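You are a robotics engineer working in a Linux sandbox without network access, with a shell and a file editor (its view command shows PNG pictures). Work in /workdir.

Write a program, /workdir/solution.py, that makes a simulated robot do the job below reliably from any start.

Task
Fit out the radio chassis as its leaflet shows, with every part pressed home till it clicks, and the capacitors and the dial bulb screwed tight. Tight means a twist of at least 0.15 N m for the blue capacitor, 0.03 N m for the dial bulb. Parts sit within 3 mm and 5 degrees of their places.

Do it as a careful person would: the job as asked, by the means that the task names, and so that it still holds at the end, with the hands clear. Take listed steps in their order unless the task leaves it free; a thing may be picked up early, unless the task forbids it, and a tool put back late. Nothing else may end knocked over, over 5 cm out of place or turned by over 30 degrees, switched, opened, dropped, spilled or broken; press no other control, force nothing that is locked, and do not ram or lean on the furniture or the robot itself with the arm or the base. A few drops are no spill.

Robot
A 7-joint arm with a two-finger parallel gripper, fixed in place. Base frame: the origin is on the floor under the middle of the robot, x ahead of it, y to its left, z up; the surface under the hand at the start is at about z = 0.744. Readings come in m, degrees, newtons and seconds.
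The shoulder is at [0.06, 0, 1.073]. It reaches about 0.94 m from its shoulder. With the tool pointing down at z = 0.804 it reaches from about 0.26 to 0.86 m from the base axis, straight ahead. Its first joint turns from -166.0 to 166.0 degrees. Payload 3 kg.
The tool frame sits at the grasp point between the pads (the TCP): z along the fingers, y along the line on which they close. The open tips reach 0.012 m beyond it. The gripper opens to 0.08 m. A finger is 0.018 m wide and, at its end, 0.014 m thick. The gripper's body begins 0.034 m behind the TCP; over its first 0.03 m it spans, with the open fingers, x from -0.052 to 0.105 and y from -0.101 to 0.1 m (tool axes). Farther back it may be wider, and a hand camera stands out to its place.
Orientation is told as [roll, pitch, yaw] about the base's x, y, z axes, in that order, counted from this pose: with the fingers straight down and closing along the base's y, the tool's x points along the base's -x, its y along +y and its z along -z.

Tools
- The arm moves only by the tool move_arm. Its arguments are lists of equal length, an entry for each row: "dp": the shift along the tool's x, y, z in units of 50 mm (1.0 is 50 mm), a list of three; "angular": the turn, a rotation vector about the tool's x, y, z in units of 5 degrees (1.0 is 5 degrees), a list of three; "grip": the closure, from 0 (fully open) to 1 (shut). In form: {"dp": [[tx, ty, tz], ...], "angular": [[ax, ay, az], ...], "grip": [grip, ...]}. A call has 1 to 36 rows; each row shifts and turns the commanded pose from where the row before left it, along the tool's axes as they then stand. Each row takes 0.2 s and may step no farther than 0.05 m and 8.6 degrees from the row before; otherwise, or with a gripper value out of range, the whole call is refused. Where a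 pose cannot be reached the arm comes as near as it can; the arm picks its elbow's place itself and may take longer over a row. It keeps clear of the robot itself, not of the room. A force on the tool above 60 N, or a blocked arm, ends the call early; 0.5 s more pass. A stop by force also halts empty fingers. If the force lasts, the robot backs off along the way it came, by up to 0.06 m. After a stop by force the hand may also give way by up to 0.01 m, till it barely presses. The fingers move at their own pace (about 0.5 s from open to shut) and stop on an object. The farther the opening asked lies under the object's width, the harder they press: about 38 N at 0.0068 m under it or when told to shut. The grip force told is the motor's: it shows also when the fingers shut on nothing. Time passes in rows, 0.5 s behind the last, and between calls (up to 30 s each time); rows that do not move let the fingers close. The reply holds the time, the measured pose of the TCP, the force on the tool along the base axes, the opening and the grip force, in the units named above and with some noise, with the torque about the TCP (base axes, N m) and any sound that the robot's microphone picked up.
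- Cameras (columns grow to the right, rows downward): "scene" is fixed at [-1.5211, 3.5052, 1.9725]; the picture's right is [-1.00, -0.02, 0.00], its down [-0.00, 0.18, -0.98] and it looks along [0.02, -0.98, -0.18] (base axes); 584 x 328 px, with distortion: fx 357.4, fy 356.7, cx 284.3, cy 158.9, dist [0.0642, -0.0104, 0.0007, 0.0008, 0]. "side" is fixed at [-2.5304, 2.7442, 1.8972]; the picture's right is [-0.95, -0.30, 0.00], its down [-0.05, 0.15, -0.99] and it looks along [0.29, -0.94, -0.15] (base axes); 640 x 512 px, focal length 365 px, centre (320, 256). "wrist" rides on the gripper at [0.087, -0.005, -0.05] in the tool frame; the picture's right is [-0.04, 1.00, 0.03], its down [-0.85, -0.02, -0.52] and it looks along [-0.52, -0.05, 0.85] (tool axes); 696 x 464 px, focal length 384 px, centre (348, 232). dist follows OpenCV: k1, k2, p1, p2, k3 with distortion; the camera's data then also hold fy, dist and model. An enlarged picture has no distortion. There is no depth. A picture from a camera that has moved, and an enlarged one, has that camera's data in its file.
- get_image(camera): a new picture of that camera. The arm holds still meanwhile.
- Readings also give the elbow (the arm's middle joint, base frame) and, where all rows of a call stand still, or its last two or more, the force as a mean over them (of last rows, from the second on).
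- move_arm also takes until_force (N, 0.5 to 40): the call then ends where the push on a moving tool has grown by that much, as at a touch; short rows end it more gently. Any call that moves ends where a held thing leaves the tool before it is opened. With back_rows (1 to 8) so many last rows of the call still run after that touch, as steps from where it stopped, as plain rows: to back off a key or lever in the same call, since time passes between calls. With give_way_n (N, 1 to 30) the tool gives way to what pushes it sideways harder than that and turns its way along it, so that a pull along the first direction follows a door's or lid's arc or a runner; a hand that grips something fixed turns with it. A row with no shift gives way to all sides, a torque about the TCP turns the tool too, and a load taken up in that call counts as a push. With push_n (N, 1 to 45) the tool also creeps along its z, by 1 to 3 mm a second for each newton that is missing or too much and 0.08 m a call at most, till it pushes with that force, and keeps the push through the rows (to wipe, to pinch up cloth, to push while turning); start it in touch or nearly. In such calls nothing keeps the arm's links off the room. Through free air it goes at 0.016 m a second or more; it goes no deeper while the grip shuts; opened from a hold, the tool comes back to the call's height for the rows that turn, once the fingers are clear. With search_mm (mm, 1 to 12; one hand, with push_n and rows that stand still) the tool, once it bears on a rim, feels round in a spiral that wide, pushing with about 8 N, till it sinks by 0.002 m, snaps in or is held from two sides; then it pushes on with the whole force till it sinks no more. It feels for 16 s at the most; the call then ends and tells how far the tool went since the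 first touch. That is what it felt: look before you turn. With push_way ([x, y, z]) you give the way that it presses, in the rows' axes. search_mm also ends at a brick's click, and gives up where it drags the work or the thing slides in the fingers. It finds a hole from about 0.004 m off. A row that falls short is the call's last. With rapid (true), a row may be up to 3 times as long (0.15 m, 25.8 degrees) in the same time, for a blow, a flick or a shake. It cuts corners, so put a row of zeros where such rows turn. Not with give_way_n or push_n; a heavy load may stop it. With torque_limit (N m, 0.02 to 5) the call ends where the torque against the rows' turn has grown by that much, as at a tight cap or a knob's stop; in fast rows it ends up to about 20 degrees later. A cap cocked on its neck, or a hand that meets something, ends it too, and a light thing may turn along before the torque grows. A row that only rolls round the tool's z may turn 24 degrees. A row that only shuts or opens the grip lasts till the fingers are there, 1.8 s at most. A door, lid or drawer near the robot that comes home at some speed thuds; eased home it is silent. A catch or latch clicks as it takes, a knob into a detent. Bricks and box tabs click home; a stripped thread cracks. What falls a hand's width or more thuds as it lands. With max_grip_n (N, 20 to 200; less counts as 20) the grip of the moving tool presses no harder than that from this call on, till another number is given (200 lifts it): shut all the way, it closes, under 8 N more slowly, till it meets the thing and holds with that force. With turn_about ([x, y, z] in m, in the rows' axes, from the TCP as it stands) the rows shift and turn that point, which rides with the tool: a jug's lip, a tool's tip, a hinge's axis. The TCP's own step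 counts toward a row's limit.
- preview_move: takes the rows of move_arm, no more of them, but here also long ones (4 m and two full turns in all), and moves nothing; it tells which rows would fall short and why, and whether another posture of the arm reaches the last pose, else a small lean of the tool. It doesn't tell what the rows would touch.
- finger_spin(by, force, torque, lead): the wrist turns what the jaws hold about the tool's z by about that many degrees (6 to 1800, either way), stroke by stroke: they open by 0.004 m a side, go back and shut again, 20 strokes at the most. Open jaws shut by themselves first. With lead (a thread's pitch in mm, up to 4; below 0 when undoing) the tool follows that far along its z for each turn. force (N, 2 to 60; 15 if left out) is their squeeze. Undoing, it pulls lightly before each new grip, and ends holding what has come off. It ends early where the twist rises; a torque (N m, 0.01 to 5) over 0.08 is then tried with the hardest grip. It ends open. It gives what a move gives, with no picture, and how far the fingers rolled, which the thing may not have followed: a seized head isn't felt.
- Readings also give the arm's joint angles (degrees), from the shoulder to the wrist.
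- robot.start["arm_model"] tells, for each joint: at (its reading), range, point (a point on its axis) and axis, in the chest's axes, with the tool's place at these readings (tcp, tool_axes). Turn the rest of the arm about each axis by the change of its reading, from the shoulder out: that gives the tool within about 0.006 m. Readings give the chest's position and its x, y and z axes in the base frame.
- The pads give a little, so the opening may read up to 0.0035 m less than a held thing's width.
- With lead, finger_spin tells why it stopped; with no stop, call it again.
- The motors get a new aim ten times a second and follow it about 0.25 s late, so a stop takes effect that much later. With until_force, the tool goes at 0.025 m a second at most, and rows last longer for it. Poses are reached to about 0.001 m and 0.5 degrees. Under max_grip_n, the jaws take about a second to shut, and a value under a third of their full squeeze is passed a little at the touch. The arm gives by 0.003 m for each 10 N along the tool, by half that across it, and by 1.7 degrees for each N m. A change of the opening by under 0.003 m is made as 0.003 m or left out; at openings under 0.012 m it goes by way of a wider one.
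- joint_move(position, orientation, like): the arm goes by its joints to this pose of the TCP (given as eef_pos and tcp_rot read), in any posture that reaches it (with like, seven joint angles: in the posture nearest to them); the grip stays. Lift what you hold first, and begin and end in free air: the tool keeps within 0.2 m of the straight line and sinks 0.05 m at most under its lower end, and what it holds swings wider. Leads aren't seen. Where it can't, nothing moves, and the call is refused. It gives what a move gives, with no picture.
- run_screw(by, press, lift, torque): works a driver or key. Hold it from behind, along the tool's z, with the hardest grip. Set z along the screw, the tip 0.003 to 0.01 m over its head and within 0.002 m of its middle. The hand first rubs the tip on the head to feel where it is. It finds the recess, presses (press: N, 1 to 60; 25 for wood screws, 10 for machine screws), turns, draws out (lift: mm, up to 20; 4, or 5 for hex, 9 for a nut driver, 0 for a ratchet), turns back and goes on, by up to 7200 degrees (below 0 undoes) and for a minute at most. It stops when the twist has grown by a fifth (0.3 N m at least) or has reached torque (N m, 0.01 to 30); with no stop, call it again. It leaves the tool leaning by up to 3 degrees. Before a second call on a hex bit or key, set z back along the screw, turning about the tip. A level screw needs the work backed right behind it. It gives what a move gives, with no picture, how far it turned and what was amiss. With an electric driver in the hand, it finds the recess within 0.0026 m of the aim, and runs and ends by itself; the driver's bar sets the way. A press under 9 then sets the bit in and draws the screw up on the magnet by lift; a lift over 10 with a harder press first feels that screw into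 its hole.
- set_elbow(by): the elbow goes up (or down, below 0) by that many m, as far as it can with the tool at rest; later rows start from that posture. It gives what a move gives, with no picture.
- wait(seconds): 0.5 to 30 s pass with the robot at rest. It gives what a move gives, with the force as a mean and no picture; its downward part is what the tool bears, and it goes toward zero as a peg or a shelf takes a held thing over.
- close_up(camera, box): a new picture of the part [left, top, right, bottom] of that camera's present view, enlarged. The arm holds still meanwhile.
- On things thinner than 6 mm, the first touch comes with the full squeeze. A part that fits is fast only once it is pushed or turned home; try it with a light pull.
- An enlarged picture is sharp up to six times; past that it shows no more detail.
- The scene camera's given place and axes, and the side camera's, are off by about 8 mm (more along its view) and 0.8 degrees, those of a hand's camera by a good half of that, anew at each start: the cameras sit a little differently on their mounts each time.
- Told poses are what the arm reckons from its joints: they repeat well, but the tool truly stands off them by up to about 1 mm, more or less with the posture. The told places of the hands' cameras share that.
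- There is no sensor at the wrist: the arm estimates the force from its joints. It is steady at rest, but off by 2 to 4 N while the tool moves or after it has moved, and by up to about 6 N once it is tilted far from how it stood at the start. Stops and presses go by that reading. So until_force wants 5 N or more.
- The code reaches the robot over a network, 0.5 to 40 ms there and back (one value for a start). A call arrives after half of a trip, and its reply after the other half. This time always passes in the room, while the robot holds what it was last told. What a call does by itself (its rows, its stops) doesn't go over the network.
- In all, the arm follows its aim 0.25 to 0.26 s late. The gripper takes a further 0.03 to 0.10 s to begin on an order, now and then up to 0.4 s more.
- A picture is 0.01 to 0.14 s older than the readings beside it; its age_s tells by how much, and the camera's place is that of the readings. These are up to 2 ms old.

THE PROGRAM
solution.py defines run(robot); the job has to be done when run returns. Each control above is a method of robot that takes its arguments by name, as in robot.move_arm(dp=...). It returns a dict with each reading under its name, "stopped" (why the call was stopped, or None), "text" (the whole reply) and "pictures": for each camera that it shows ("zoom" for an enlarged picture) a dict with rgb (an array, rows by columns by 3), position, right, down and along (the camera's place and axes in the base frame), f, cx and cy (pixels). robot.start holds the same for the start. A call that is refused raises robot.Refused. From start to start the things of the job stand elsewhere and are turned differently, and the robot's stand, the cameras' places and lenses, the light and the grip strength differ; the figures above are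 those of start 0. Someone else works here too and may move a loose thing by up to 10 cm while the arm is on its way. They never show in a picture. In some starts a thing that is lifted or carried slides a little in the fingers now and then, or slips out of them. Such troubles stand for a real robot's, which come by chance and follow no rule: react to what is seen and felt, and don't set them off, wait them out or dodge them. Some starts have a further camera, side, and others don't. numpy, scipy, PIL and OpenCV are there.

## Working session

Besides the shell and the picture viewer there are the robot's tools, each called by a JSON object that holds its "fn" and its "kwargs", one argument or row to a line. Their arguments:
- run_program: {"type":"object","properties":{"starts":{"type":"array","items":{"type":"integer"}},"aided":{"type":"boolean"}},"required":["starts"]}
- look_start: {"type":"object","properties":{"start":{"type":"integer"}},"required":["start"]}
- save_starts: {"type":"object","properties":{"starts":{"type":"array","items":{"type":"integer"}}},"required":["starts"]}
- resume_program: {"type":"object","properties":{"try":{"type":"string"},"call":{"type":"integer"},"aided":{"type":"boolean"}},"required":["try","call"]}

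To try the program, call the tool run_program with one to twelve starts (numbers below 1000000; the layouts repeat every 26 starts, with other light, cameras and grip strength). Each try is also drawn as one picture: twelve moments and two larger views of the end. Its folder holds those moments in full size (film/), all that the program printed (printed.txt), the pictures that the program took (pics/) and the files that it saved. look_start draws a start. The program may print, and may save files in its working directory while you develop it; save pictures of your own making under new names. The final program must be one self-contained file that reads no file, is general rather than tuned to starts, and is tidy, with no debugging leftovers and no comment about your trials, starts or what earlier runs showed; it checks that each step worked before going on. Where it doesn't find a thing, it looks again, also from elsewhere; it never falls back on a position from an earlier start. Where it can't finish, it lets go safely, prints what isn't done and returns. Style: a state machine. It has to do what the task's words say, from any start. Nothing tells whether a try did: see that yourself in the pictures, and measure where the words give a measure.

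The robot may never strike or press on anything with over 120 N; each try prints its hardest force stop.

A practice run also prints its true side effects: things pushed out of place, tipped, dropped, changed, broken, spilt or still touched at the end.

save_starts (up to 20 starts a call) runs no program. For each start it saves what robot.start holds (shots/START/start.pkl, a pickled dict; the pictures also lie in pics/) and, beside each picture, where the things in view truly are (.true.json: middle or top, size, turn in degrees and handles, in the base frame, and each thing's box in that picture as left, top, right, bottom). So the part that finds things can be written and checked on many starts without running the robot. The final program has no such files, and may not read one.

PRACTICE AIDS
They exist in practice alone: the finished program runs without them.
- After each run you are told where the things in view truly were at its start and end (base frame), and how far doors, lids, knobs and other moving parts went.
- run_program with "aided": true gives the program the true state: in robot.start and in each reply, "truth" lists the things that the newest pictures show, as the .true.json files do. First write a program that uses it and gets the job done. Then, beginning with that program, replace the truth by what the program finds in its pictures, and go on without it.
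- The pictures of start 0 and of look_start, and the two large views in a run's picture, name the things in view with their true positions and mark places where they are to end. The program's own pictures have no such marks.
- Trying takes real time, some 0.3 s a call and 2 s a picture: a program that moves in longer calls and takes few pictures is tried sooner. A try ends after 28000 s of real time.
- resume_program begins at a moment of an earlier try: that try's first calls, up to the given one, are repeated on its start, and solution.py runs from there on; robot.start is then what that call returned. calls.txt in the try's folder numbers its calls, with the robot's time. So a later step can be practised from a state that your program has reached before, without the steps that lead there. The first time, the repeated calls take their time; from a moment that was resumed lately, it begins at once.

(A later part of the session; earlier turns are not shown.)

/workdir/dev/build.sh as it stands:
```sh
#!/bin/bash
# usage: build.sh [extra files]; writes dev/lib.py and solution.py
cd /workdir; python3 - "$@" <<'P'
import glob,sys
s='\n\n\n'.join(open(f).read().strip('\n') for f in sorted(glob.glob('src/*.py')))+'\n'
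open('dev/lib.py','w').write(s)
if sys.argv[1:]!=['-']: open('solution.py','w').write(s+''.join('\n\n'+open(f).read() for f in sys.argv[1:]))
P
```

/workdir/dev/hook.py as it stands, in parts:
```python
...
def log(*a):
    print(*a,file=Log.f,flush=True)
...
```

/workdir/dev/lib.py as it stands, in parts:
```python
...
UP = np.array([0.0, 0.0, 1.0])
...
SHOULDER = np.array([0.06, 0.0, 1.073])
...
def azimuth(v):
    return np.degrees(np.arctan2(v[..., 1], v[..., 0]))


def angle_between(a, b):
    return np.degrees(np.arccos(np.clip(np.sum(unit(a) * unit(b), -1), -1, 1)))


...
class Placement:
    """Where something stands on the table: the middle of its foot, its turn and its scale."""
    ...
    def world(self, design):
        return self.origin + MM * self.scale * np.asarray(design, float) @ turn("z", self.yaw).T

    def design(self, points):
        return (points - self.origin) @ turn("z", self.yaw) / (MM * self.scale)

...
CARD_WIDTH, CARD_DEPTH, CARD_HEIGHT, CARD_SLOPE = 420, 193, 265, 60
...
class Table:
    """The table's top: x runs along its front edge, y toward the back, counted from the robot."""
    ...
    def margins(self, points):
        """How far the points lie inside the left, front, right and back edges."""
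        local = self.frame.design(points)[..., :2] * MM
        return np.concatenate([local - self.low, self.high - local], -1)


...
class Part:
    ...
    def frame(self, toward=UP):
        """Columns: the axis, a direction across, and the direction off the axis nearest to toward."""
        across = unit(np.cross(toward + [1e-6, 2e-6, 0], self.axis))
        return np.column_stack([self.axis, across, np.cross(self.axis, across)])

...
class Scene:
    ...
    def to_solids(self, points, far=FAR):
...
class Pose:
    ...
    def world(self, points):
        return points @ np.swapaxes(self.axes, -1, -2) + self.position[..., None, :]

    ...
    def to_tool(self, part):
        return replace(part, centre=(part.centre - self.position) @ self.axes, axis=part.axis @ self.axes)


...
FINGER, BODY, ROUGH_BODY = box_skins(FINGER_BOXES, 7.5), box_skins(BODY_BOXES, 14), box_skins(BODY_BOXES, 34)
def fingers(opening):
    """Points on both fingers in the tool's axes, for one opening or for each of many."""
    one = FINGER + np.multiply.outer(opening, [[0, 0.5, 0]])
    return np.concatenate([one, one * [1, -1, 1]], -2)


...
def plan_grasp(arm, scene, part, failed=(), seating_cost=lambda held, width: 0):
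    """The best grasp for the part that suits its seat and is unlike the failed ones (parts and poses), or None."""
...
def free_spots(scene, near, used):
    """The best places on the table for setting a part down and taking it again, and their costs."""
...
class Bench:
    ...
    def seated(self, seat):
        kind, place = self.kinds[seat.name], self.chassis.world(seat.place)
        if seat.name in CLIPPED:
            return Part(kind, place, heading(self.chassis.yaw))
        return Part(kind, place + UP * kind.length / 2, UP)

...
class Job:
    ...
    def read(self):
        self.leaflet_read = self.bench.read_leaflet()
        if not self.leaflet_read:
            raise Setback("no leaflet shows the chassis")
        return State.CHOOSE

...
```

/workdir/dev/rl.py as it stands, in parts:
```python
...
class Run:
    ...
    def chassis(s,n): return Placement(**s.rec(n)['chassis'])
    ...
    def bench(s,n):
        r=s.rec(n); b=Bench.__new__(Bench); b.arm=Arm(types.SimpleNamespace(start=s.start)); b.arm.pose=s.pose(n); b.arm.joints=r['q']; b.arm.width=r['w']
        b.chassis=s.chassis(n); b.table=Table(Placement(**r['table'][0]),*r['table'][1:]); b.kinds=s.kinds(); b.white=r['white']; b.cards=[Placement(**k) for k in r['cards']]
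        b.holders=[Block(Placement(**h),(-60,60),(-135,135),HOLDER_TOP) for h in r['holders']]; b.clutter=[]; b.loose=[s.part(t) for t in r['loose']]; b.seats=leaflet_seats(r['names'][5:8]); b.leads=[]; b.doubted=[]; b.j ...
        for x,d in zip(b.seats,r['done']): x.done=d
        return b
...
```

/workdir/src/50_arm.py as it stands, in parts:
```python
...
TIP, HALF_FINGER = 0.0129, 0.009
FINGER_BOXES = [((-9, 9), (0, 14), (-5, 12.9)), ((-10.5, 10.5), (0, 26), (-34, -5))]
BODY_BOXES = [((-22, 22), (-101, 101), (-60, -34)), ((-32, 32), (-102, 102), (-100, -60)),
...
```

```bash
cd /workdir && cat src/40_scene.py && grep -n "def find_cards" -A42 src/25_room.py | head -70
```

```text
# ---------------------------------------------------------------- what is in the way

FAR = 0.06
CHASSIS_BOXES = [((-160, 160), (-100, 100), PLATE_TOP),  # the plate
                 ((-148, -62), (38, 90), 85),  # the tuning capacitor
                 ((-159, -139), (55, 73), 103), ((-71, -51), (55, 73), 103),  # the clips of the rod
                 ((-138, -127.8), (-8, 8), 63.5), ((-108.2, -98), (-8, 8), 63.5),  # the clips of the fuse
                 ((83, 152), (46, 82), 101), ((95, 140), (33, 95), 90)]  # the transformer


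class Block:
    """A box that stands on the table, perhaps with rounded corners or a sloping front."""

    def __init__(self, frame, x_range, y_range, height, rounding=0.0, slope=None):
        self.frame, self.rounding, self.slope = frame, rounding, slope
        self.middle = np.array([np.mean(x_range), np.mean(y_range), 0])
        self.half = np.array([np.ptp(x_range) / 2, np.ptp(y_range) / 2, height])
        self.centre = frame.world(self.middle + UP * height / 2)
        self.extent = np.abs(turn("z", frame.yaw)) @ (self.half * [1, 1, 0.5]) * MM * frame.scale

    def distance(self, points):
        local = self.frame.design(points) - self.middle
        beyond = np.abs(local) - self.half
        aside = corner_distance(*(beyond[:, :2] + self.rounding).T) - self.rounding
        distance = corner_distance(aside, beyond[:, 2])
        if self.slope:
            distance = np.maximum(distance, (local + [0, self.half[1], 0]) @ turn("x", self.slope)[:, 2])
        return distance * MM * self.frame.scale


def chassis_blocks(chassis):
    sockets = [((x - r, x + r), (y - r, y + r), 57, r)
               for name, r in SOCKET_RADIUS.items() for x, y in SOCKETS[name]]
    return [Block(chassis, *box) for box in CHASSIS_BOXES + sockets]


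def card_block(card):
    x, y = CARD_WIDTH / 2 + 4, CARD_DEPTH / 2 + 3
    return Block(card, (-x, x), (-y, y), CARD_HEIGHT + 5, slope=CARD_SLOPE)


@dataclass
class Scene:
    """The table, the walls taken to stand along its sides and back, and the solids on it."""
    table: Table
    solids: list

    @property
    def parts(self):
        return [solid for solid in self.solids if isinstance(solid, Part)]

    def plus(self, thing):
        return Scene(self.table, self.solids + [thing])

    def without(self, *things):
        return Scene(self.table, [s for s in self.solids if s not in things])

    def to_solids(self, points, far=FAR):
        flat = points.reshape(-1, 3)
        distance = np.full(len(flat), far)
        x, y, z = np.ascontiguousarray(flat.T)
        low, high = np.array([(c.min(initial=9), c.max(initial=-9)) for c in (x, y, z)]).T
        for solid in self.solids:
            first, last = solid.centre - solid.extent - far, solid.centre + solid.extent + far
            if (first < high).all() and (last > low).all():
                near = np.flatnonzero((z < last[2]) & (x > first[0]) & (x < last[0]) & (y > first[1]) & (y < last[1]))
                distance[near] = np.minimum(distance[near], solid.distance(flat[near]))
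        return distance.reshape(points.shape[:-1])

    def to_walls(self, points):
        return self.table.margins(points)[..., [0, 2, 3]].min(-1)

    def height(self, points):
        return points[..., 2] - self.table.frame.origin[2]

    def clearance(self, points, far=FAR):
        return np.minimum.reduce([self.to_solids(points, far), self.to_walls(points), self.height(points)])

    def hidden(self, points, eye):
        ray = points + np.linspace(0.004, 0.14, 18)[:, None, None] * unit(eye - points)
        return (self.to_solids(ray, MM) < 0.5 * MM).any(0)
81:def find_cards(wood, table):
82-    """The standing leaflets, from the long straight edges where their feet meet the wood."""
83-    found = []
84-    for yaw in table.frame.yaw + np.arange(-30.0, 31):
85-        grid, share = wood.turned(yaw, (-1.1, 1.1), (0.3, 1.3))
86-        to_back = table.margins(grid.points())[..., 3]
87-        foot = -ndimage.uniform_filter1d(rise(share, 0), 2, 0) * (to_back > 0.1) * (to_back < 0.42)
88-        score = ndimage.uniform_filter1d(foot, int(CARD_WIDTH * MM / grid.step), 1)
89-        for row, col in np.argwhere((score == ndimage.maximum_filter(score, 61)) & (score > 0.35)):
90-            first = max(col - 54, 0)
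91-            start, end = best_run(np.nan_to_num(0.5 - share[row + 1:row + 3, first:col + 55]).sum(0))
92-            scale = np.clip((end - start - 2) * grid.step / MM / CARD_WIDTH, 0.92, 1.1)
93-            card = Placement(grid.point(row - 1, first + (start + end - 1) / 2), yaw, scale)
94-            found.append((score[row, col], replace(card, origin=card.world([0, CARD_DEPTH / 2, 0]))))
95-    cards = []
96-    for _, card in sorted(found, key=lambda f: -f[0]):
97-        if all(flat_distance(card.origin, other.origin) > 0.4 for other in cards):
98-            cards.append(card)
99-    return cards
100-
101-
102-def read_plan(view, card):
103-    """The names of the valves that the leaflet's plan shows in the three large sockets, or None."""
104-    face = turn("z", card.yaw) @ turn("x", CARD_SLOPE)
105-    grid = Grid(card.world([0, -CARD_DEPTH / 2, 0]), face, (-0.24, 0.24), (-0.01, 0.33), 0.8 * MM * card.scale)
106-    tone, valid = view.rectify(grid)
107-    edges, (points, normals) = edge_field(tone, valid, 0.03, 0.6), plan_outline()
108-    row, col, score, size = max(((*peak(match_outline(edges, points * size, normals, (-1, 0, 1), 0.7)[0]), size)
109-                                 for size in np.arange(0.42, 0.54, 0.0125)), key=lambda found: found[2])
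110-    if score < 0.45:
111-        return None
112-
113-    def hue(places):
114-        cells = col + 1j * row + size * places
115-        return np.median(sample(tone, np.stack([cells.real, cells.imag], 1)), 0)[1:]
116-
117-    plate = hue(np.arange(-150, 150, 5) - 35j)
118-    hues = [hue(x + 1j * y + 10 * np.exp(0.2j * np.arange(32))) - plate for x, y in SOCKETS["valve"]]
119-    return min(permutations(PRINTED_VALVES),
120-               key=lambda names: np.square(np.array([PRINTED_VALVES[name] for name in names]) - hues).sum())
```

```bash
cd /workdir/dev && export OMP_NUM_THREADS=1 && cat util.py | head -30; cat > t67.py <<'E'
from rl import *
import lib
R=Run('045_start76'); b=R.bench(201); sc=b.scene
part=[p for p in b.loose if p.kind.name=='coil'][0]
print('part',part.centre,part.axis,'table',b.table.frame.design(part.centre),b.table.low,b.table.high,'dist',np.linalg.norm(part.centre-SHOULDER),'az',azimuth(part.centre-SHOULDER),azimuth(part.axis),'table yaw',b.table.frame.yaw)
for c in b.cards: print('card',c.yaw,c.scale,c.design(part.centre),c.design(part.centre+part.axis*0.03),c.design(part.centre-part.axis*0.03),CARD_WIDTH,CARD_DEPTH)
ht=lib.hand_tests; ch=lib.choose; G={}
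def ht2(arm,scene,poses,op,lee=0): G.update(poses=poses,op=op); return ht(arm,scene,poses,op,lee)
def ch2(cost,tests):
    idx=np.flatnonzero(np.isfinite(cost)); P=G['poses']
    T=np.array([np.concatenate([np.asarray(t(s),float) for s in np.array_split(idx,40)]) for t in tests[:5]]).T
    print('options',len(idx),'pass each',np.isfinite(T).sum(0))
    ok=np.isfinite(T[:,1])
    rows=[]
    for i,t in zip(idx[ok],T[ok]):
        h=P[i].to_tool(part)
        tip=sc.to_solids(P[i].world(fingers(G['op'][i])),0.02).min()*1000; bod=sc.to_solids(P[i].world(BODY),0.03).min()*1000
        rows.append((np.isinf(t).sum(),cost[i]+np.where(np.isinf(t),0,t).sum(),f"c{cost[i]:.1f} skew{np.degrees(np.arcsin(h.axis[1])):.0f} tilt{angle_between(P[i].axes[:,2],-UP):.0f} at{(h.centre*1000).round()} open{G['op'][i]*1000:.0f} {t.round(1)} tip{tip:.0f} body{bod:.0f}"))
    for r in sorted(rows)[:45]: print(r[0],round(r[1],1),r[2])
    return ch(cost,tests)
lib.hand_tests=ht2; lib.choose=ch2
g=lib.plan_grasp(b.arm,sc,part); print(g and g.cost)
E
python3 t67.py 2>&1 | cut -c1-200 | head -60
```

```text
import sys,pickle,time
sys.path.insert(0,'/workdir/dev')
import os
if os.path.exists("/workdir/pics/m.png"): os.remove("/workdir/pics/m.png")
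from lib import *
import lib
np.set_printoptions(suppress=True,linewidth=200,precision=4)
def load(s):
    D=pickle.load(open(f'/workdir/data/s{s}.pkl','rb'))
    for a,b in zip(D['S'],D['S'][1:]):
        if 'p' not in b: b['p']=a['p']; b['rpy']=a['rpy']
    return D
def mkview(x,err=np.zeros(6)):
    return DV(x['pic'],Pose(np.array(x['p']),Rotation.from_euler('xyz',x['rpy'],degrees=True).as_matrix()@TOOL_DOWN),x.get('w',0.08),err)
def views(D,tags,err=np.zeros(6)): return [mkview(x,err) for x in D['S'] if x['tag'] in tags]
def tr(D,n): return [t for t in D['T'] if t['name']==n]
def tile(ims,cols,out='/workdir/pics/m.png'):
    H=max(i.shape[0] for i in ims);W=max(i.shape[1] for i in ims)
    ims=[cv2.copyMakeBorder(i,0,H-i.shape[0],0,W-i.shape[1],0) for i in ims]
    while len(ims)%cols: ims.append(np.zeros_like(ims[0]))
    cv2.imwrite(out,np.vstack([np.hstack(ims[i:i+cols]) for i in range(0,len(ims),cols)]))
def bgr(rgb): return np.ascontiguousarray(np.clip(rgb[...,::-1]*255,0,255).astype(np.uint8))
NAMES={'dial bulb':'dial bulb','white fuse':'fuse','black aerial rod':'aerial rod','red valve':'red valve','gold valve':'gold valve','grey valve':'grey valve','blue capacitor':'capacitor','small glass valve':'glass valve','copper coil':'coil','screening can':'screening can'}
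def crop(v,part,size=150,label='',gain=1.2):
    u=v.project(part.centre); r=(part.kind.length*0.6+0.006)*v.f/((part.centre-v.eye)@v.axes[:,2]); k=size/2/r
    M=np.float32([[k,0,size/2-k*u[0]],[0,k,size/2-k*u[1]]]); im=cv2.warpAffine(bgr(v.rgb*gain),M,(size,size))
    for p in v.project(part.outline(v.eye)[0]):
        x,y=np.round(M@[*p,1]).astype(int)
        if 0<=x<size and 0<=y<size: im[y,x]=(0,255,0)
    cv2.putText(im,label,(2,11),0,0.38,(255,255,255),1); return im
/workdir/dev/t67.py:18: RuntimeWarning: invalid value encountered in arcsin
  rows.append((np.isinf(t).sum(),cost[i]+np.where(np.isinf(t),0,t).sum(),f"c{cost[i]:.1f} skew{np.degrees(np.arcsin(h.axis[1])):.0f} tilt{angle_between(P[i].axes[:,2],-UP):.0f} at{(h.centre*1000).roun
part [ 0.8063 -0.4691  0.761 ] [ 0.7455  0.6664 -0.0091] table [-382.7668  850.7264   14.5855] [-1.5   0.22] [0.44 1.02] dist 0.9351241164907674 az -32.149876942407346 41.79163065849431 table yaw -144
card -142.41288414647815 0.9880952380952381 [341.2184 -62.529   14.7613] [310.9399 -64.7549  14.4851] [371.4969 -60.3031  15.0374] 420 193
card -146.41288414647815 0.9404761904761905 [-273.5035  -57.3179   15.5087] [-305.0745  -61.8699   15.2185] [-241.9326  -52.7659   15.7988] 420 193
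options 31332 pass each [ 1968  1956  7356  1728 10694]
0 25.3 c17.7 skew-59 tilt46 at[-3.  3. 16.] open72 [0.  7.4 0.  0.3 0. ] tip6 body10
0 26.3 c17.7 skew-59 tilt46 at[-3.  3. 16.] open65 [0.  7.4 1.  0.3 0. ] tip4 body10
0 26.6 c18.2 skew-57 tilt37 at[-0.  3. 17.] open65 [0.  1.7 3.1 3.5 0. ] tip2 body4
0 26.9 c18.2 skew57 tilt37 at[ 0. -3. 17.] open65 [0.  2.1 3.1 3.5 0. ] tip2 body4
0 28.8 c18.2 skew-57 tilt37 at[-0.  3. 17.] open72 [0.  1.7 5.4 3.5 0. ] tip1 body4
0 29.1 c18.2 skew57 tilt37 at[ 0. -3. 17.] open72 [0.  2.1 5.4 3.5 0. ] tip1 body4
1 18.5 c15.8 skew-76 tilt47 at[-7. -0. 12.] open67 [0.  2.7 inf 0.  0. ] tip-1 body11
1 19.7 c14.9 skew-83 tilt45 at[-7. -0. 12.] open67 [0.  1.8 inf 3.  0. ] tip-3 body5
1 19.7 c14.9 skew-83 tilt45 at[-7. -0. 12.] open74 [0.  1.8 inf 3.  0. ] tip-7 body5
1 20.4 c13.4 skew-83 tilt45 at[-4. -0. 10.] open67 [0.  2.4 inf 4.6 0. ] tip-4 body3
1 20.4 c13.4 skew-83 tilt45 at[-4. -0. 10.] open74 [0.  2.4 inf 4.6 0. ] tip-7 body3
1 21.6 c14.8 skew-76 tilt47 at[-10.   0.  10.] open67 [0.  5.9 inf 1.  0. ] tip-0 body8
1 26.7 c17.5 skew-57 tilt47 at[-10.   1.  10.] open68 [0.  4.8 inf 4.3 0. ] tip-4 body4
1 26.7 c17.5 skew-57 tilt47 at[-10.   1.  10.] open75 [0.  4.8 inf 4.3 0. ] tip-4 body4
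1 27.0 c17.2 skew57 tilt37 at[ 8. -1. 11.] open68 [0.  7.7 inf 2.1 0. ] tip-4 body6
1 27.0 c17.2 skew57 tilt37 at[ 8. -1. 11.] open75 [0.  7.7 inf 2.1 0. ] tip-6 body6
2 18.3 c14.2 skew-76 tilt47 at[-4.  0. 10.] open67 [0.  3.7 inf 0.5 inf] tip-2 body10
2 18.3 c14.2 skew-76 tilt47 at[-4.  0. 10.] open74 [0.  3.7 inf 0.5 inf] tip-5 body10
2 18.5 c15.8 skew-76 tilt47 at[-7. -0. 12.] open74 [0.  2.7 inf 0.  inf] tip-4 body11
2 19.6 c16.4 skew-29 tilt46 at[-10.   0.  10.] open60 [inf 2.6 0.6 inf 0. ] tip6 body-40
2 20.3 c16.7 skew43 tilt37 at[ 8. -2. 11.] open62 [inf 1.  2.6 inf 0. ] tip4 body-31
2 20.4 c14.3 skew45 tilt35 at[ 6. -2.  9.] open62 [inf 4.7 1.4 inf 0. ] tip3 body-36
2 20.6 c15.9 skew45 tilt35 at[ 8. -2. 11.] open62 [inf 3.6 1.1 inf 0. ] tip4 body-36
2 20.7 c16.1 skew29 tilt37 at[ 8. -0. 11.] open60 [inf 3.9 0.7 inf 0. ] tip5 body-34
2 20.8 c17.1 skew29 tilt37 at[-2.  4. 18.] open47 [inf 0.9 2.8 inf 0. ] tip2 body-43
2 21.2 c16.4 skew-29 tilt46 at[-10.   0.  10.] open53 [inf 2.6 2.2 inf 0. ] tip3 body-40
2 21.5 c17.1 skew-29 tilt37 at[ 2. -4. 18.] open47 [inf 1.6 2.8 inf 0. ] tip2 body-43
2 21.6 c17.1 skew29 tilt37 at[-2.  4. 18.] open54 [inf 0.9 3.6 inf 0. ] tip2 body-43
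2 21.6 c14.8 skew-76 tilt47 at[-10.   0.  10.] open74 [0.  5.9 inf 1.  inf] tip-4 body8
2 22.0 c15.5 skew29 tilt37 at[-4.  4. 16.] open47 [inf 1.  5.4 inf 0. ] tip1 body-45
2 22.1 c18.5 skew-57 tilt47 at[-3.  3. 16.] open65 [inf 1.2 2.4 inf 0. ] tip2 body-2
2 22.3 c17.1 skew-29 tilt37 at[ 2. -4. 18.] open54 [inf 1.6 3.6 inf 0. ] tip2 body-43
2 22.4 c18.5 skew-57 tilt47 at[-3.  3. 16.] open72 [inf 1.2 2.7 inf 0. ] tip3 body-2
2 22.5 c13.2 skew-76 tilt47 at[-7.  0.  7.] open67 [0.  7.2 inf 2.1 inf] tip-1 body6
2 22.5 c13.2 skew-76 tilt47 at[-7.  0.  7.] open74 [0.  7.2 inf 2.1 inf] tip-4 body6
2 22.6 c15.5 skew-29 tilt37 at[ 4. -4. 16.] open47 [inf 1.7 5.4 inf 0. ] tip1 body-45
2 22.9 c16.1 skew29 tilt37 at[ 8. -0. 11.] open53 [inf 3.9 2.9 inf 0. ] tip2 body-34
2 23.2 c14.3 skew45 tilt35 at[ 6. -2.  9.] open69 [inf 4.7 4.2 inf 0. ] tip1 body-36
2 23.2 c15.9 skew45 tilt35 at[ 8. -2. 11.] open69 [inf 3.6 3.7 inf 0. ] tip1 body-36
2 27.7 c16.0 skew-57 tilt47 at[-7.  1.  7.] open68 [0.  6.8 inf 4.9 inf] tip-3 body3
2 27.7 c16.0 skew-57 tilt47 at[-7.  1.  7.] open75 [0.  6.8 inf 4.9 inf] tip-6 body3
3 13.9 c13.1 skew78 tilt35 at[-8. -1. 10.] open69 [inf 0.8 inf inf 0. ] tip-11 body-24
3 13.9 c13.1 skew78 tilt35 at[-8. -1. 10.] open76 [inf 0.8 inf inf 0. ] tip-13 body-24
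3 13.9 c12.9 skew-83 tilt36 at[-3.  0. 11.] open67 [inf  1. inf inf  0.] tip-8 body-16
3 13.9 c12.9 skew-83 tilt36 at[-3.  0. 11.] open74 [inf  1. inf inf  0.] tip-11 body-16
25.32001081415405
```

```bash
cd /workdir/dev && export OMP_NUM_THREADS=1 && cat > t68.py <<'E'
from rl import *
import re
R=Run('045_start211'); b=R.bench(77); sc=b.scene; T=b.table
print('table',T.low,T.high,T.frame.yaw)
for n,p in (('slip',[.3315,.3213,.83]),('pick',[.4848,.2174,.757]),('chassis',b.chassis.origin)): print(n,T.frame.design(np.array(p)).round(),T.margins(np.array(p)).round(3))
part=[p for p in b.loose if p.kind.name=='capacitor'][0]; b.loose.remove(part); sc=b.scene
seat=[s for s in b.seats if not s.done][0]
sp,c=free_spots(sc,(part.centre+b.seated(seat).centre)/2,[])
for s,k in list(zip(sp,c))[:12]: print(s.round(3),T.frame.design(s).round()[:2],round(k,2),T.margins(s).min().round(3))
# margins at all slips
for f in sorted(glob.glob('/workdir/runs/0[34]*/log.txt')):
    s=open(f).read(); ms=list(re.finditer(r'SETBACK stopped in row \d+: the held thing left.*?\[(.*?)\]',s))
    if not ms: continue
    try: Q=Run(os.path.dirname(f)); r=Q.data[-1]; T=Table(Placement(**r['table'][0]),*r['table'][1:])
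    except Exception as e: continue
    for m in ms:
        h=re.findall(r'\n\[.*?\] (\w+) (.*)',s[:m.start()])[-1]; g0=re.findall(r'grasp (.*?) use(\d) \S+ skew(\S+).*xyz \[(.*?)\]',s[:m.start()])[-1]
        if h[0]=='PRESS': continue
        p=np.array(m.group(1).split(),float); G=re.findall(r'grasp '+g0[0]+r' use.*xyz \[(.*?)\]',s[m.end():])
        print(f.split('/')[3],h[0],*g0[:3],'margin %.0f h %.0f'%(T.margins(p).min()*1000,(p[2]-T.frame.origin[2])*1000),['%.0f'%(1000*np.linalg.norm((np.array(g.split(),float)-p)[:2])) for g in G[:1]])
E
python3 t68.py 2>&1 | cut -c1-200 | head -70
```

```text
table [-1.5  0.3] [0.53 1.1 ] -42.984888431781954
slip [ 23. 461.  99.] [1.523 0.161 0.507 0.639]
pick [206. 490.  26.] [1.706 0.19  0.324 0.61 ]
chassis [ 49. 688.   0.] [1.549 0.388 0.481 0.412]
[0.005 0.651 0.731] [-440.  480.] 2.06 0.18
[0.225 0.447 0.731] [-140.  480.] 2.19 0.18
[0.204 0.425 0.731] [-140.  450.] 2.25 0.15
[0.466 0.222 0.731] [190. 480.] 2.28 0.18
[-0.017  0.672  0.731] [-470.  480.] 2.32 0.18
[0.182 0.445 0.731] [-170.  450.] 2.38 0.15
[0.004 0.694 0.731] [-470.  510.] 2.41 0.21
[0.007 0.609 0.731] [-410.  450.] 2.48 0.15
[0.024 0.715 0.731] [-470.  540.] 2.5 0.24
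[0.424 0.22  0.731] [160. 450.] 2.52 0.15
[0.045 0.737 0.731] [-470.  570.] 2.61 0.27
[-0.039  0.692  0.731] [-500.  480.] 2.61 0.18
032_start8 SET_DOWN capacitor 1 -0 margin 168 h 70 ['72']
033_start2 SET_DOWN coil 1 0 margin 167 h 141 ['56']
033_start2 INSERT coil 0 0 margin 231 h 205 ['23']
033_start2 PICK screening can 1 -0 margin 158 h 58 ['40']
033_start5 PICK capacitor 0 -0 margin 150 h 103 ['2']
034_start62 SET_DOWN coil 1 -0 margin 192 h 110 ['139']
035_start67 PICK capacitor 0 -0 margin 181 h 99 ['64']
038_start44 PICK gold valve 1 0 margin 258 h 43 ['49']
038_start83 PICK capacitor 1 0 margin 342 h 62 ['24']
038_start83 PICK coil 1 -0 margin 243 h 64 ['305']
038_start91 INSERT capacitor 0 -0 margin 361 h 205 ['413']
038_start91 SET_DOWN capacitor 0 0 margin 154 h 120 ['66']
038_start91 PICK capacitor 0 -0 margin 125 h 98 ['0']
040_start117 PICK gold valve 1 -0 margin 292 h 48 ['56']
040_start121 PICK capacitor 0 -0 margin 120 h 101 ['42']
040_start121 PICK coil 2 0 margin 287 h 63 ['11']
040_start121 SET_DOWN coil 1 0 margin 176 h 115 ['33']
040_start121 PICK coil 1 0 margin 134 h 57 ['17']
040_start122 INSERT coil 0 -0 margin 200 h 126 ['42']
041_start130 INSERT capacitor 0 -0 margin 282 h 209 ['49']
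041_start130 SET_DOWN coil 1 0 margin 194 h 101 ['153']
041_start130 PICK coil 0 -0 margin 151 h 87 ['0']
041_start137 SET_DOWN capacitor 1 0 margin 260 h 67 ['11']
041_start137 SET_DOWN capacitor 1 0 margin 142 h 110 []
042_start142 PICK grey valve 2 -0 margin 264 h 58 ['25']
042_start142 PICK grey valve 1 -0 margin 333 h 67 ['25']
042_start142 SET_DOWN coil 1 0 margin 189 h 109 []
042_start163 SET_DOWN capacitor 1 0 margin 281 h 146 ['47']
042_start163 INSERT coil 0 -0 margin 382 h 205 ['38']
043_start20 SET_DOWN glass valve 2 90 margin 329 h 140 ['116']
043_start21 INSERT capacitor 0 -0 margin 206 h 213 ['42']
044_start48 SET_DOWN coil 2 -90 margin 240 h 80 ['9']
044_start48 PICK capacitor 2 -90 margin 182 h 58 []
045_start211 SET_DOWN capacitor 1 -0 margin 161 h 103 []
045_start215 SET_DOWN coil 1 0 margin 185 h 107 ['64']
045_start76 SET_DOWN coil 1 0 margin 185 h 104 ['97']
045_start76 INSERT coil 0 -0 margin 179 h 134 ['1']
```

```bash
cd /workdir && for f in runs/03[3-9]*/log.txt runs/04*/log.txt; do awk -v f=$(basename $(dirname $f)) '/   grasp /{g=$0} /^   held/{ if ($NF>2.2) {split(g,a," xyz"); print f, $0, "||", a[1]} }' $f; done | sed -e 's/   */ /g' | cut -c1-235 | head -60
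```

```text
033_start2 held aerial rod s0.65 tilt 92 (true 5) err [-0.9 0.5 0.9] | prior [-0.6 0.5 3. ] slid 2.6 || grasp aerial rod use0 c5.4 skew0 lean-0 roll-14 at [-0. 0. 11.] w9.7 open17
033_start2 held glass valve s0.62 tilt 0 (true 0) err [ 1.1 -0.5 0.6] | prior [ 1.3 -0.1 -1.8] slid 2.4 || grasp glass valve use0 c0.3 skew-0 lean90 roll-0 at [ 0. 0. 18.] w20.2 open34
033_start5 held gold valve s0.72 tilt 8 (true 10) err [-1.2 0.3 0.6] | prior [-1.5 -0.1 0.2] slid 6.0 || grasp gold valve use1 c4.6 skew-0 lean45 roll0 at [-3. -0. 11.] w32.4 open39
033_start5 held grey valve s0.69 tilt 0 (true 1) err [ 1. -0.1 0.1] | prior [ 1.6 0.1 -2.1] slid 2.3 || grasp grey valve use0 c0.3 skew-0 lean90 roll0 at [-0. -0. 33.] w22.6 open37
033_start5 held glass valve s0.64 tilt 0 (true 0) err [ 0.9 0.5 -0.1] | prior [ 0.9 0.6 -3.1] slid 3.3 || grasp glass valve use0 c0.4 skew0 lean90 roll-0 at [ 0. 0. 19.] w20.4 open34
034_start57 held aerial rod s0.59 tilt 93 (true 9) err [-1.2 0.2 -0.8] | prior [-0.3 0.1 -0.7] slid 3.3 || grasp aerial rod use0 c0.7 skew0 lean-0 roll0 at [-0. 0. 6.] w9.8 open24
034_start57 held coil s0.71 tilt 3 (true 0) err [ 0.2 -0.1 -0.8] | prior [-0.6 -0. -0. ] slid 3.2 || grasp coil use0 c0.3 skew0 lean90 roll0 at [ 0. -0. 24.] w31.5 open46
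034_start57 held coil s0.77 tilt 3 (true 3) err [-0.6 0.6 1. ] | prior [ 0.7 0.6 -0.1] slid 3.2 || grasp coil use0 c0.3 skew0 lean90 roll0 at [ 0. -0. 24.] w31.5 open46
034_start57 held screening can s0.78 tilt 3 (true 0) err [-0.9 -0.2 1.1] | prior [-0.8 -0.1 0.1] slid 2.7 || grasp screening can use0 c3.0 skew0 lean64 roll0 at [12. -0. 24.] w31.1 open45
034_start62 held coil s0.69 tilt 2 (true 0) err [-2.1 -1. 0.7] | prior [-0.7 -0.7 -0.2] slid 2.4 || grasp coil use0 c0.3 skew-0 lean90 roll-0 at [ 0. 0. 23.] w30.3 open44
034_start63 held aerial rod s0.66 tilt 88 (true 45) err [-0.4 -0. -1.6] | prior [-0. 0.1 1.2] slid 4.5 || grasp aerial rod use0 c0.7 skew0 lean0 roll0 at [-0. 0. 6.] w10.0 open24
034_start64 held dial bulb s0.64 tilt 0 (true 2) err [-0.7 -0.2 2. ] | prior [-0.8 -0.8 -0.5] slid 2.6 || grasp dial bulb use1 c4.9 skew0 lean50 roll0 at [-0. -0. 17.] w13.2 open27
034_start64 held glass valve s0.52 tilt 1 (true 4) err [-2.4 0.9 4.7] | prior [-1. 0.5 1. ] slid 4.4 || grasp glass valve use1 c5.4 skew-0 lean45 roll-7 at [ 3. -0. 19.] w20.2 open34
034_start64 held coil s0.71 tilt 3 (true 1) err [-0.8 1. 1.8] | prior [-2.6 0.2 0.7] slid 2.8 || grasp coil use1 c7.8 skew0 lean45 roll-7 at [ 3. 0. 22.] w31.1 open45
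035_start66 held fuse s0.66 tilt 97 (true 25) err [ 1.3 -1.2 1.4] | prior [ 0.2 -0.9 -0.5] slid 4.5 || grasp fuse use0 c4.2 skew-0 lean-20 roll7 at [ 5. -0. 11.] w9.7 open24
035_start66 held aerial rod s0.67 tilt 88 (true 5) err [-0.3 -0.5 -1.9] | prior [ 0.3 -0.3 -0.2] slid 3.4 || grasp aerial rod use0 c4.1 skew-0 lean0 roll-14 at [ 0. 0. 10.] w9.8 open17
035_start67 held red valve s0.67 tilt 0 (true 1) err [-0.3 -0.3 0.5] | prior [-0.5 0. -3.3] slid 4.0 || grasp red valve use0 c0.4 skew0 lean90 roll-0 at [ 0. -0. 31.] w21.3 open35
035_start68 held red valve s0.72 tilt 0 (true 0) err [-0.7 -0.5 -0.5] | prior [-0.2 -0.4 -3.8] slid 3.2 || grasp red valve use0 c0.4 skew0 lean90 roll0 at [ 0. 0. 32.] w22.2 open36
035_start68 held glass valve s0.65 tilt 1 (true 2) err [-2. -0.7 2.8] | prior [-1.6 -0.5 -1.4] slid 4.5 || grasp glass valve use1 c3.7 skew-0 lean45 roll0 at [ 5. -0. 17.] w20.0 open34
035_start69 held capacitor s0.78 tilt 0 (true 1) err [-1.3 0.2 -0.2] | prior [ -0.6 0.2 -15. ] slid 14.7 || grasp capacitor use0 c0.3 skew0 lean90 roll0 at [ 0. -0. 27.] w26.9 open41
038_start83 held coil s0.73 tilt 2 (true 1) err [-0.3 -0.2 1.4] | prior [ 1.1 -0.9 -0.3] slid 2.4 || grasp coil use0 c0.3 skew-0 lean90 roll-0 at [ 0. -0. 24.] w31.5 open46
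038_start83 held screening can s0.78 tilt 3 (true 0) err [-0.6 0.5 0.3] | prior [-0.2 0.2 -0.9] slid 2.6 || grasp screening can use0 c3.0 skew-0 lean64 roll0 at [12. -0. 24.] w31.1 open45
038_start85 held screening can s0.75 tilt 1 (true 1) err [-0.5 -0.6 -0.1] | prior [ 0.9 -0.7 1.4] slid 2.5 || grasp screening can use0 c0.4 skew-0 lean90 roll-0 at [ 0. 0. 25.] w29.8 open44
038_start91 held capacitor s0.43 tilt 1 (true 10) err [-2.7 1.5 -6.9] | prior [-3.8 1.5 -6.9] slid 2.4 || grasp capacitor use0 c0.3 skew-0 lean90 roll0 at [ 0. 0. 26.] w26.0 open40
038_start91 held capacitor s0.38 tilt 11 (true 4) err [-4.9 1.1 -9.1] | prior [ 0.2 1.7 -11.8] slid 12.4 || grasp capacitor use0 c0.3 skew-0 lean90 roll0 at [ 0. 0. 26.] w26.0 open40
038_start91 held capacitor s0.66 tilt 8 (true 8) err [ 1.6 -0.1 -0.2] | prior [-1.9 -1.1 0.6] slid 8.4 || grasp capacitor use0 c0.2 skew0 lean90 roll-0 at [-0. -0. 26.] w26.0 open40
038_start91 held capacitor s0.69 tilt 1 (true 0) err [ 1.1 -0.2 -0.8] | prior [ 1.5 -0.3 -3. ] slid 2.3 || grasp capacitor use0 c0.3 skew-0 lean90 roll-0 at [ 0. 0. 26.] w26.0 open40
038_start91 held capacitor s0.62 tilt 7 (true 5) err [ 0.9 -0.3 -2.2] | prior [-2.4 -0.9 0. ] slid 7.0 || grasp capacitor use0 c0.3 skew0 lean90 roll-0 at [-0. -0. 26.] w26.0 open40
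038_start91 held capacitor s0.75 tilt 2 (true 2) err [ 1. -0.4 -0.1] | prior [ 2.2 -0.8 -2.5] slid 3.3 || grasp capacitor use0 c0.3 skew0 lean90 roll-0 at [-0. -0. 26.] w26.0 open40
040_start114 held aerial rod s0.63 tilt 89 (true 10) err [ 0. -0.2 -1.3] | prior [ 0.4 -0. 0.3] slid 2.4 || grasp aerial rod use0 c0.5 skew0 lean0 roll0 at [-0. 0. 6.] w9.5 open23
040_start120 held dial bulb s0.69 tilt 5 (true 3) err [3.9 0.2 0.8] | prior [ 1.5 0.5 -2.7] slid 5.5 || grasp dial bulb use1 c5.1 skew0 lean35 roll-0 at [-4. 0. 17.] w13.0 open27
040_start120 held capacitor s0.66 tilt 4 (true 1) err [-1.3 1. 3.1] | prior [-2.9 1.6 0.1] slid 4.6 || grasp capacitor use1 c3.5 skew-0 lean45 roll0 at [10. -0. 17.] w26.7 open41
040_start120 held capacitor s0.70 tilt 2 (true 1) err [-1.8 0.3 2.1] | prior [-2.7 0.5 -0.4] slid 3.6 || grasp capacitor use1 c3.2 skew0 lean45 roll0 at [10. -0. 17.] w26.7 open41
040_start120 held gold valve s0.73 tilt 1 (true 0) err [-0.1 1.3 1.2] | prior [ 0.5 1.4 -5.7] slid 6.9 || grasp gold valve use0 c0.2 skew-0 lean90 roll0 at [-0. -0. 32.] w22.1 open36
040_start120 held grey valve s0.71 tilt 0 (true 1) err [-0.8 0.8 1.9] | prior [-1.9 1. -0.4] slid 2.6 || grasp grey valve use1 c3.3 skew-0 lean45 roll0 at [2. 0. 6.] w31.6 open46
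040_start120 held red valve s0.64 tilt 1 (true 0) err [-0.1 -0.3 0.2] | prior [-0.3 0.2 -4.3] slid 5.1 || grasp red valve use0 c0.3 skew0 lean90 roll-0 at [ 0. -0. 32.] w22.1 open36
040_start120 held coil s0.68 tilt 3 (true 0) err [-0.1 0.1 1.7] | prior [1.4 0.3 0.2] slid 3.7 || grasp coil use0 c0.5 skew-0 lean90 roll0 at [ 0. -0. 23.] w30.7 open45
040_start120 held coil s0.58 tilt 6 (true 0) err [-0.5 0.1 3.8] | prior [1.8 0.3 0.4] slid 6.3 || grasp coil use0 c0.5 skew-0 lean90 roll0 at [-0. 0. 23.] w30.7 open45
040_start120 held coil s0.74 tilt 6 (true 11) err [0.4 0.7 2.5] | prior [-2.3 0.5 4.6] slid 6.5 || grasp coil use0 c0.5 skew-0 lean90 roll0 at [-0. 0. 23.] w30.7 open45
040_start120 held screening can s0.62 tilt 4 (true 1) err [-0.7 0.8 2.1] | prior [-0.6 0.4 -2.1] slid 5.7 || grasp screening can use1 c3.0 skew-0 lean45 roll0 at [11. 0. 16.] w30.4 open44
040_start121 held grey valve s0.78 tilt 0 (true 0) err [0.5 0.6 0.7] | prior [ 0.5 0.7 -3.9] slid 4.5 || grasp grey valve use0 c0.2 skew-0 lean90 roll-0 at [-0. -0. 32.] w22.3 open36
040_start122 held capacitor s0.69 tilt 0 (true 0) err [-0.6 1. 0.1] | prior [ -0.6 0.6 -13.2] slid 13.4 || grasp capacitor use0 c0.7 skew0 lean90 roll0 at [ 0. 0. 27.] w27.0 open41
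040_start122 held gold valve s0.70 tilt 1 (true 0) err [-1. 0.5 1. ] | prior [ 0.1 0.3 -2.2] slid 3.6 || grasp gold valve use0 c0.5 skew0 lean90 roll0 at [-0. -0. 33.] w22.4 open36
041_start130 held capacitor s0.58 tilt 2 (true 178) err [ 2.1 -0.4 3.4] | prior [-0.1 -0.5 4.7] slid 3.4 || grasp capacitor use1 c7.2 skew-0 lean40 roll0 at [ 6. -0. 23.] w26.1 open33
041_start130 held gold valve s0.38 tilt 2 (true 5) err [-1.6 0.2 2.6] | prior [-2.4 0.2 0.1] slid 3.8 || grasp gold valve use1 c3.0 skew-0 lean45 roll0 at [2. 0. 6.] w31.0 open45
041_start131 held capacitor s0.68 tilt 0 (true 0) err [-0.1 0.6 1.3] | prior [ 0.3 0.8 -2.8] slid 4.2 || grasp capacitor use0 c0.2 skew-0 lean90 roll0 at [ 0. -0. 26.] w26.0 open40
041_start136 held coil s0.50 tilt 8 (true 2) err [-2.6 -1. 6.2] | prior [ 0.7 -1.2 1.5] slid 8.6 || grasp coil use0 c0.4 skew-0 lean90 roll-0 at [ 0. -0. 23.] w30.6 open45
041_start136 held coil s0.56 tilt 4 (true 10) err [-1. -1.2 4.5] | prior [-2.7 -1.4 6.7] slid 4.4 || grasp coil use0 c0.4 skew-0 lean90 roll-0 at [ 0. -0. 23.] w30.6 open45
041_start136 held coil s0.56 tilt 2 (true 6) err [-2.4 -1.2 6.9] | prior [-1.2 -1.3 4.9] slid 3.1 || grasp coil use0 c0.4 skew-0 lean90 roll-0 at [ 0. -0. 23.] w30.6 open45
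041_start136 held coil s0.60 tilt 4 (true 2) err [ 1.8 -0.6 -1.8] | prior [ 0.3 -0.3 1.2] slid 4.4 || grasp coil use0 c0.5 skew0 lean90 roll-0 at [-0. -0. 23.] w30.6 open45
041_start136 held coil s0.54 tilt 5 (true 4) err [ 4.3 -0.8 -5. ] | prior [ 2.3 -1. -2.2] slid 5.8 || grasp coil use0 c0.5 skew0 lean90 roll-0 at [-0. -0. 23.] w30.6 open45
041_start136 held coil s0.52 tilt 4 (true 9) err [ 3.1 -0.5 -2.3] | prior [ 4.1 -0.7 -4.1] slid 4.0 || grasp coil use0 c0.5 skew0 lean90 roll-0 at [-0. -0. 23.] w30.6 open45
041_start138 held glass valve s0.71 tilt 3 (true 3) err [-1.1 0. 0.7] | prior [-1.1 -0. -1.8] slid 3.7 || grasp glass valve use1 c3.4 skew0 lean45 roll0 at [ 4. 0. 17.] w19.5 open33
042_start133 held glass valve s0.74 tilt 5 (true 0) err [-4.6 -0.3 1.6] | prior [ 0.4 -0.5 0.5] slid 6.1 || grasp glass valve use1 c10.1 skew0 lean35 roll7 at [-5. -0. 20.] w20.1 open34
042_start135 held screening can s0.82 tilt 1 (true 0) err [-0.8 0.2 1.3] | prior [ 0.4 0.2 -0.1] slid 2.4 || grasp screening can use0 c3.0 skew-0 lean64 roll0 at [12. -0. 24.] w31.1 open45
042_start135 held screening can s0.81 tilt 0 (true 2) err [-0.6 0.5 1.2] | prior [-2.9 0.1 -0.7] slid 3.0 || grasp screening can use1 c2.6 skew0 lean45 roll-0 at [12. -0. 16.] w31.1 open45
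042_start141 held dial bulb s0.53 tilt 6 (true 1) err [-1.1 -0.5 0.9] | prior [ 0.2 0. -0.4] slid 3.2 || grasp dial bulb use0 c0.5 skew-0 lean90 roll0 at [-0. -0. 14.] w13.6 open28
042_start141 held glass valve s0.60 tilt 7 (true 1) err [-0.5 0.1 2.3] | prior [-0.8 -0.1 -0.8] slid 5.9 || grasp glass valve use1 c3.3 skew0 lean45 roll-0 at [ 6. 0. 17.] w20.7 open35
042_start141 held coil s0.75 tilt 2 (true 0) err [-1. -0.4 0.2] | prior [ 0. 0.1 -0.3] slid 2.8 || grasp coil use0 c0.5 skew-0 lean90 roll0 at [ 0. 0. 24.] w31.9 open46
042_start163 held aerial rod s0.67 tilt 90 (true 9) err [ 0.8 -0.1 -1.7] | prior [ 1.1 -0.3 0.9] slid 2.7 || grasp aerial rod use0 c1.1 skew0 lean-0 roll0 at [-0. 0. 6.] w9.4 open23
```

```bash
cd /workdir/dev && export OMP_NUM_THREADS=1 && cp -r ../src ../data/src_045 && cat ed.py && python3 - <<'E'
import re
p='/workdir/src/50_arm.py'; s=open(p).read()
s=s.replace("FINGER_BOXES = [((-9, 9), (0, 14), (-5, 12.9)), ((-10.5, 10.5), (0, 26), (-34, -5))]",
"FINGER_BOXES = [((-9, 9), (0, 14), (-5, 12.9)), ((-9, 9), (0, 21), (-12, -5)), ((-10.5, 10.5), (0, 26), (-34, -12))]")
open(p,'w').write(s)
E
./build.sh - ; python3 t67.py 2>&1 | cut -c1-200 | sed -n 6,22p; python3 rl.py 045_start76 201 >/dev/null; python3 - <<'E'
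import cv2,glob
f=sorted(glob.glob('/workdir/runs/045_start76/pics/*_wrist.png'),key=lambda f:int(f.split('/')[-1].split('_')[0]))
a=cv2.imread(f[199])[340:,100:560]; b=cv2.imread(f[30])[340:,:460]
cv2.imwrite('/workdir/pics/m.png',cv2.resize(cv2.vconcat([a,b]),None,fx=2,fy=2))
E
```

```text
import re
def sub(f,a,b,n=1):
    f='/workdir/'+(f if '/' in f else 'src/'+f); s=open(f).read(); assert a in s,(f,a); open(f,'w').write(s.replace(a,b,n))
def put(f,code):
    """replace the def/class with the same name and indent"""
    f='/workdir/'+(f if '/' in f else 'src/'+f); s=open(f).read(); code=code.strip('\n')+'\n'
    m=re.match(r'( *)(def|class) (\w+)',code); ind=m.group(1)
    r=re.search(rf'^{ind}{m.group(2)} {m.group(3)}\b.*\n(?:(?:\n*{ind} +\S.*\n))*',s,re.M); assert r,(f,m.group(3))
    open(f,'w').write(s[:r.start()]+code+s[r.end():])
options 31332 pass each [ 1968  1956  7520  1728 10694]
0 25.0 c18.2 skew-57 tilt37 at[-0.  3. 17.] open65 [0.  1.7 1.6 3.5 0. ] tip3 body4
0 25.0 c18.2 skew-57 tilt37 at[-0.  3. 17.] open72 [0.  1.7 1.6 3.5 0. ] tip4 body4
0 25.3 c17.7 skew-59 tilt46 at[-3.  3. 16.] open72 [0.  7.4 0.  0.3 0. ] tip6 body10
0 25.4 c18.2 skew57 tilt37 at[ 0. -3. 17.] open65 [0.  2.1 1.6 3.5 0. ] tip3 body4
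0 25.4 c18.2 skew57 tilt37 at[ 0. -3. 17.] open72 [0.  2.1 1.6 3.5 0. ] tip4 body4
0 26.3 c17.7 skew-59 tilt46 at[-3.  3. 16.] open65 [0.  7.4 1.  0.3 0. ] tip4 body10
0 31.0 c17.5 skew-57 tilt47 at[-10.   1.  10.] open68 [0.  4.8 4.3 4.3 0. ] tip1 body4
1 18.5 c15.8 skew-76 tilt47 at[-7. -0. 12.] open67 [0.  2.7 inf 0.  0. ] tip-0 body11
1 19.7 c14.9 skew-83 tilt45 at[-7. -0. 12.] open67 [0.  1.8 inf 3.  0. ] tip-3 body5
1 19.7 c14.9 skew-83 tilt45 at[-7. -0. 12.] open74 [0.  1.8 inf 3.  0. ] tip-6 body5
1 20.4 c13.4 skew-83 tilt45 at[-4. -0. 10.] open67 [0.  2.4 inf 4.6 0. ] tip-4 body3
1 20.4 c13.4 skew-83 tilt45 at[-4. -0. 10.] open74 [0.  2.4 inf 4.6 0. ] tip-7 body3
1 21.6 c14.8 skew-76 tilt47 at[-10.   0.  10.] open67 [0.  5.9 inf 1.  0. ] tip0 body8
1 26.7 c17.5 skew-57 tilt47 at[-10.   1.  10.] open75 [0.  4.8 inf 4.3 0. ] tip-2 body4
1 27.0 c17.2 skew57 tilt37 at[ 8. -1. 11.] open68 [0.  7.7 inf 2.1 0. ] tip-0 body6
1 27.0 c17.2 skew57 tilt37 at[ 8. -1. 11.] open75 [0.  7.7 inf 2.1 0. ] tip-2 body6
```

```bash
cd /workdir/dev && export OMP_NUM_THREADS=1 && python3 - <<'E'
s=open('t67.py').read()
s=s.replace("tip{tip:.0f} body","tip{tip:.0f}@{(fingers(G['op'][i])[sc.to_solids(P[i].world(fingers(G['op'][i])),0.02).argmin()]*1000).round()} {b.cards[1].design(P[i].world(fingers(G['op'][i]))[sc.to_solids(P[i].world(fingers(G['op'][i])),0.02).argmin()]).round()} body")
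open('t67.py','w').write(s)
E
python3 t67.py 2>&1 | cut -c1-200 | sed -n 13,20p
```

```text
0 31.0 c17.5 skew-57 tilt47 at[-10.   1.  10.] open68 [0.  4.8 4.3 4.3 0. ] tip1@[ 9. 55. -5.] [-216.  -77.   26.] body4
1 18.5 c15.8 skew-76 tilt47 at[-7. -0. 12.] open67 [0.  2.7 inf 0.  0. ] tip-0@[-10.  60. -12.] [-214.  -70.   46.] body11
1 19.7 c14.9 skew-83 tilt45 at[-7. -0. 12.] open67 [0.  1.8 inf 3.  0. ] tip-3@[-10.  60. -12.] [-210.  -70.   39.] body5
1 19.7 c14.9 skew-83 tilt45 at[-7. -0. 12.] open74 [0.  1.8 inf 3.  0. ] tip-6@[-10.  63. -12.] [-207.  -69.   40.] body5
1 20.4 c13.4 skew-83 tilt45 at[-4. -0. 10.] open67 [0.  2.4 inf 4.6 0. ] tip-4@[-10.  60. -12.] [-210.  -70.   36.] body3
1 20.4 c13.4 skew-83 tilt45 at[-4. -0. 10.] open74 [0.  2.4 inf 4.6 0. ] tip-7@[-10.  63. -12.] [-206.  -69.   36.] body3
1 21.6 c14.8 skew-76 tilt47 at[-10.   0.  10.] open67 [0.  5.9 inf 1.  0. ] tip0@[-10.  60. -12.] [-214.  -66.   46.] body8
1 26.7 c17.5 skew-57 tilt47 at[-10.   1.  10.] open75 [0.  4.8 inf 4.3 0. ] tip-2@[ 9. 58. -5.] [-212.  -79.   25.] body4
```

```bash
cd /workdir && python3 - <<'E'
import cv2,glob
f=sorted(glob.glob('/workdir/runs/045_start76/pics/*_wrist.png'),key=lambda f:int(f.split('/')[-1].split('_')[0]))
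a=cv2.imread(f[199])[350:,100:560]
cv2.imwrite('/workdir/pics/m.png',cv2.resize(a,None,fx=2,fy=2))
E
```

```text
(no output)
```

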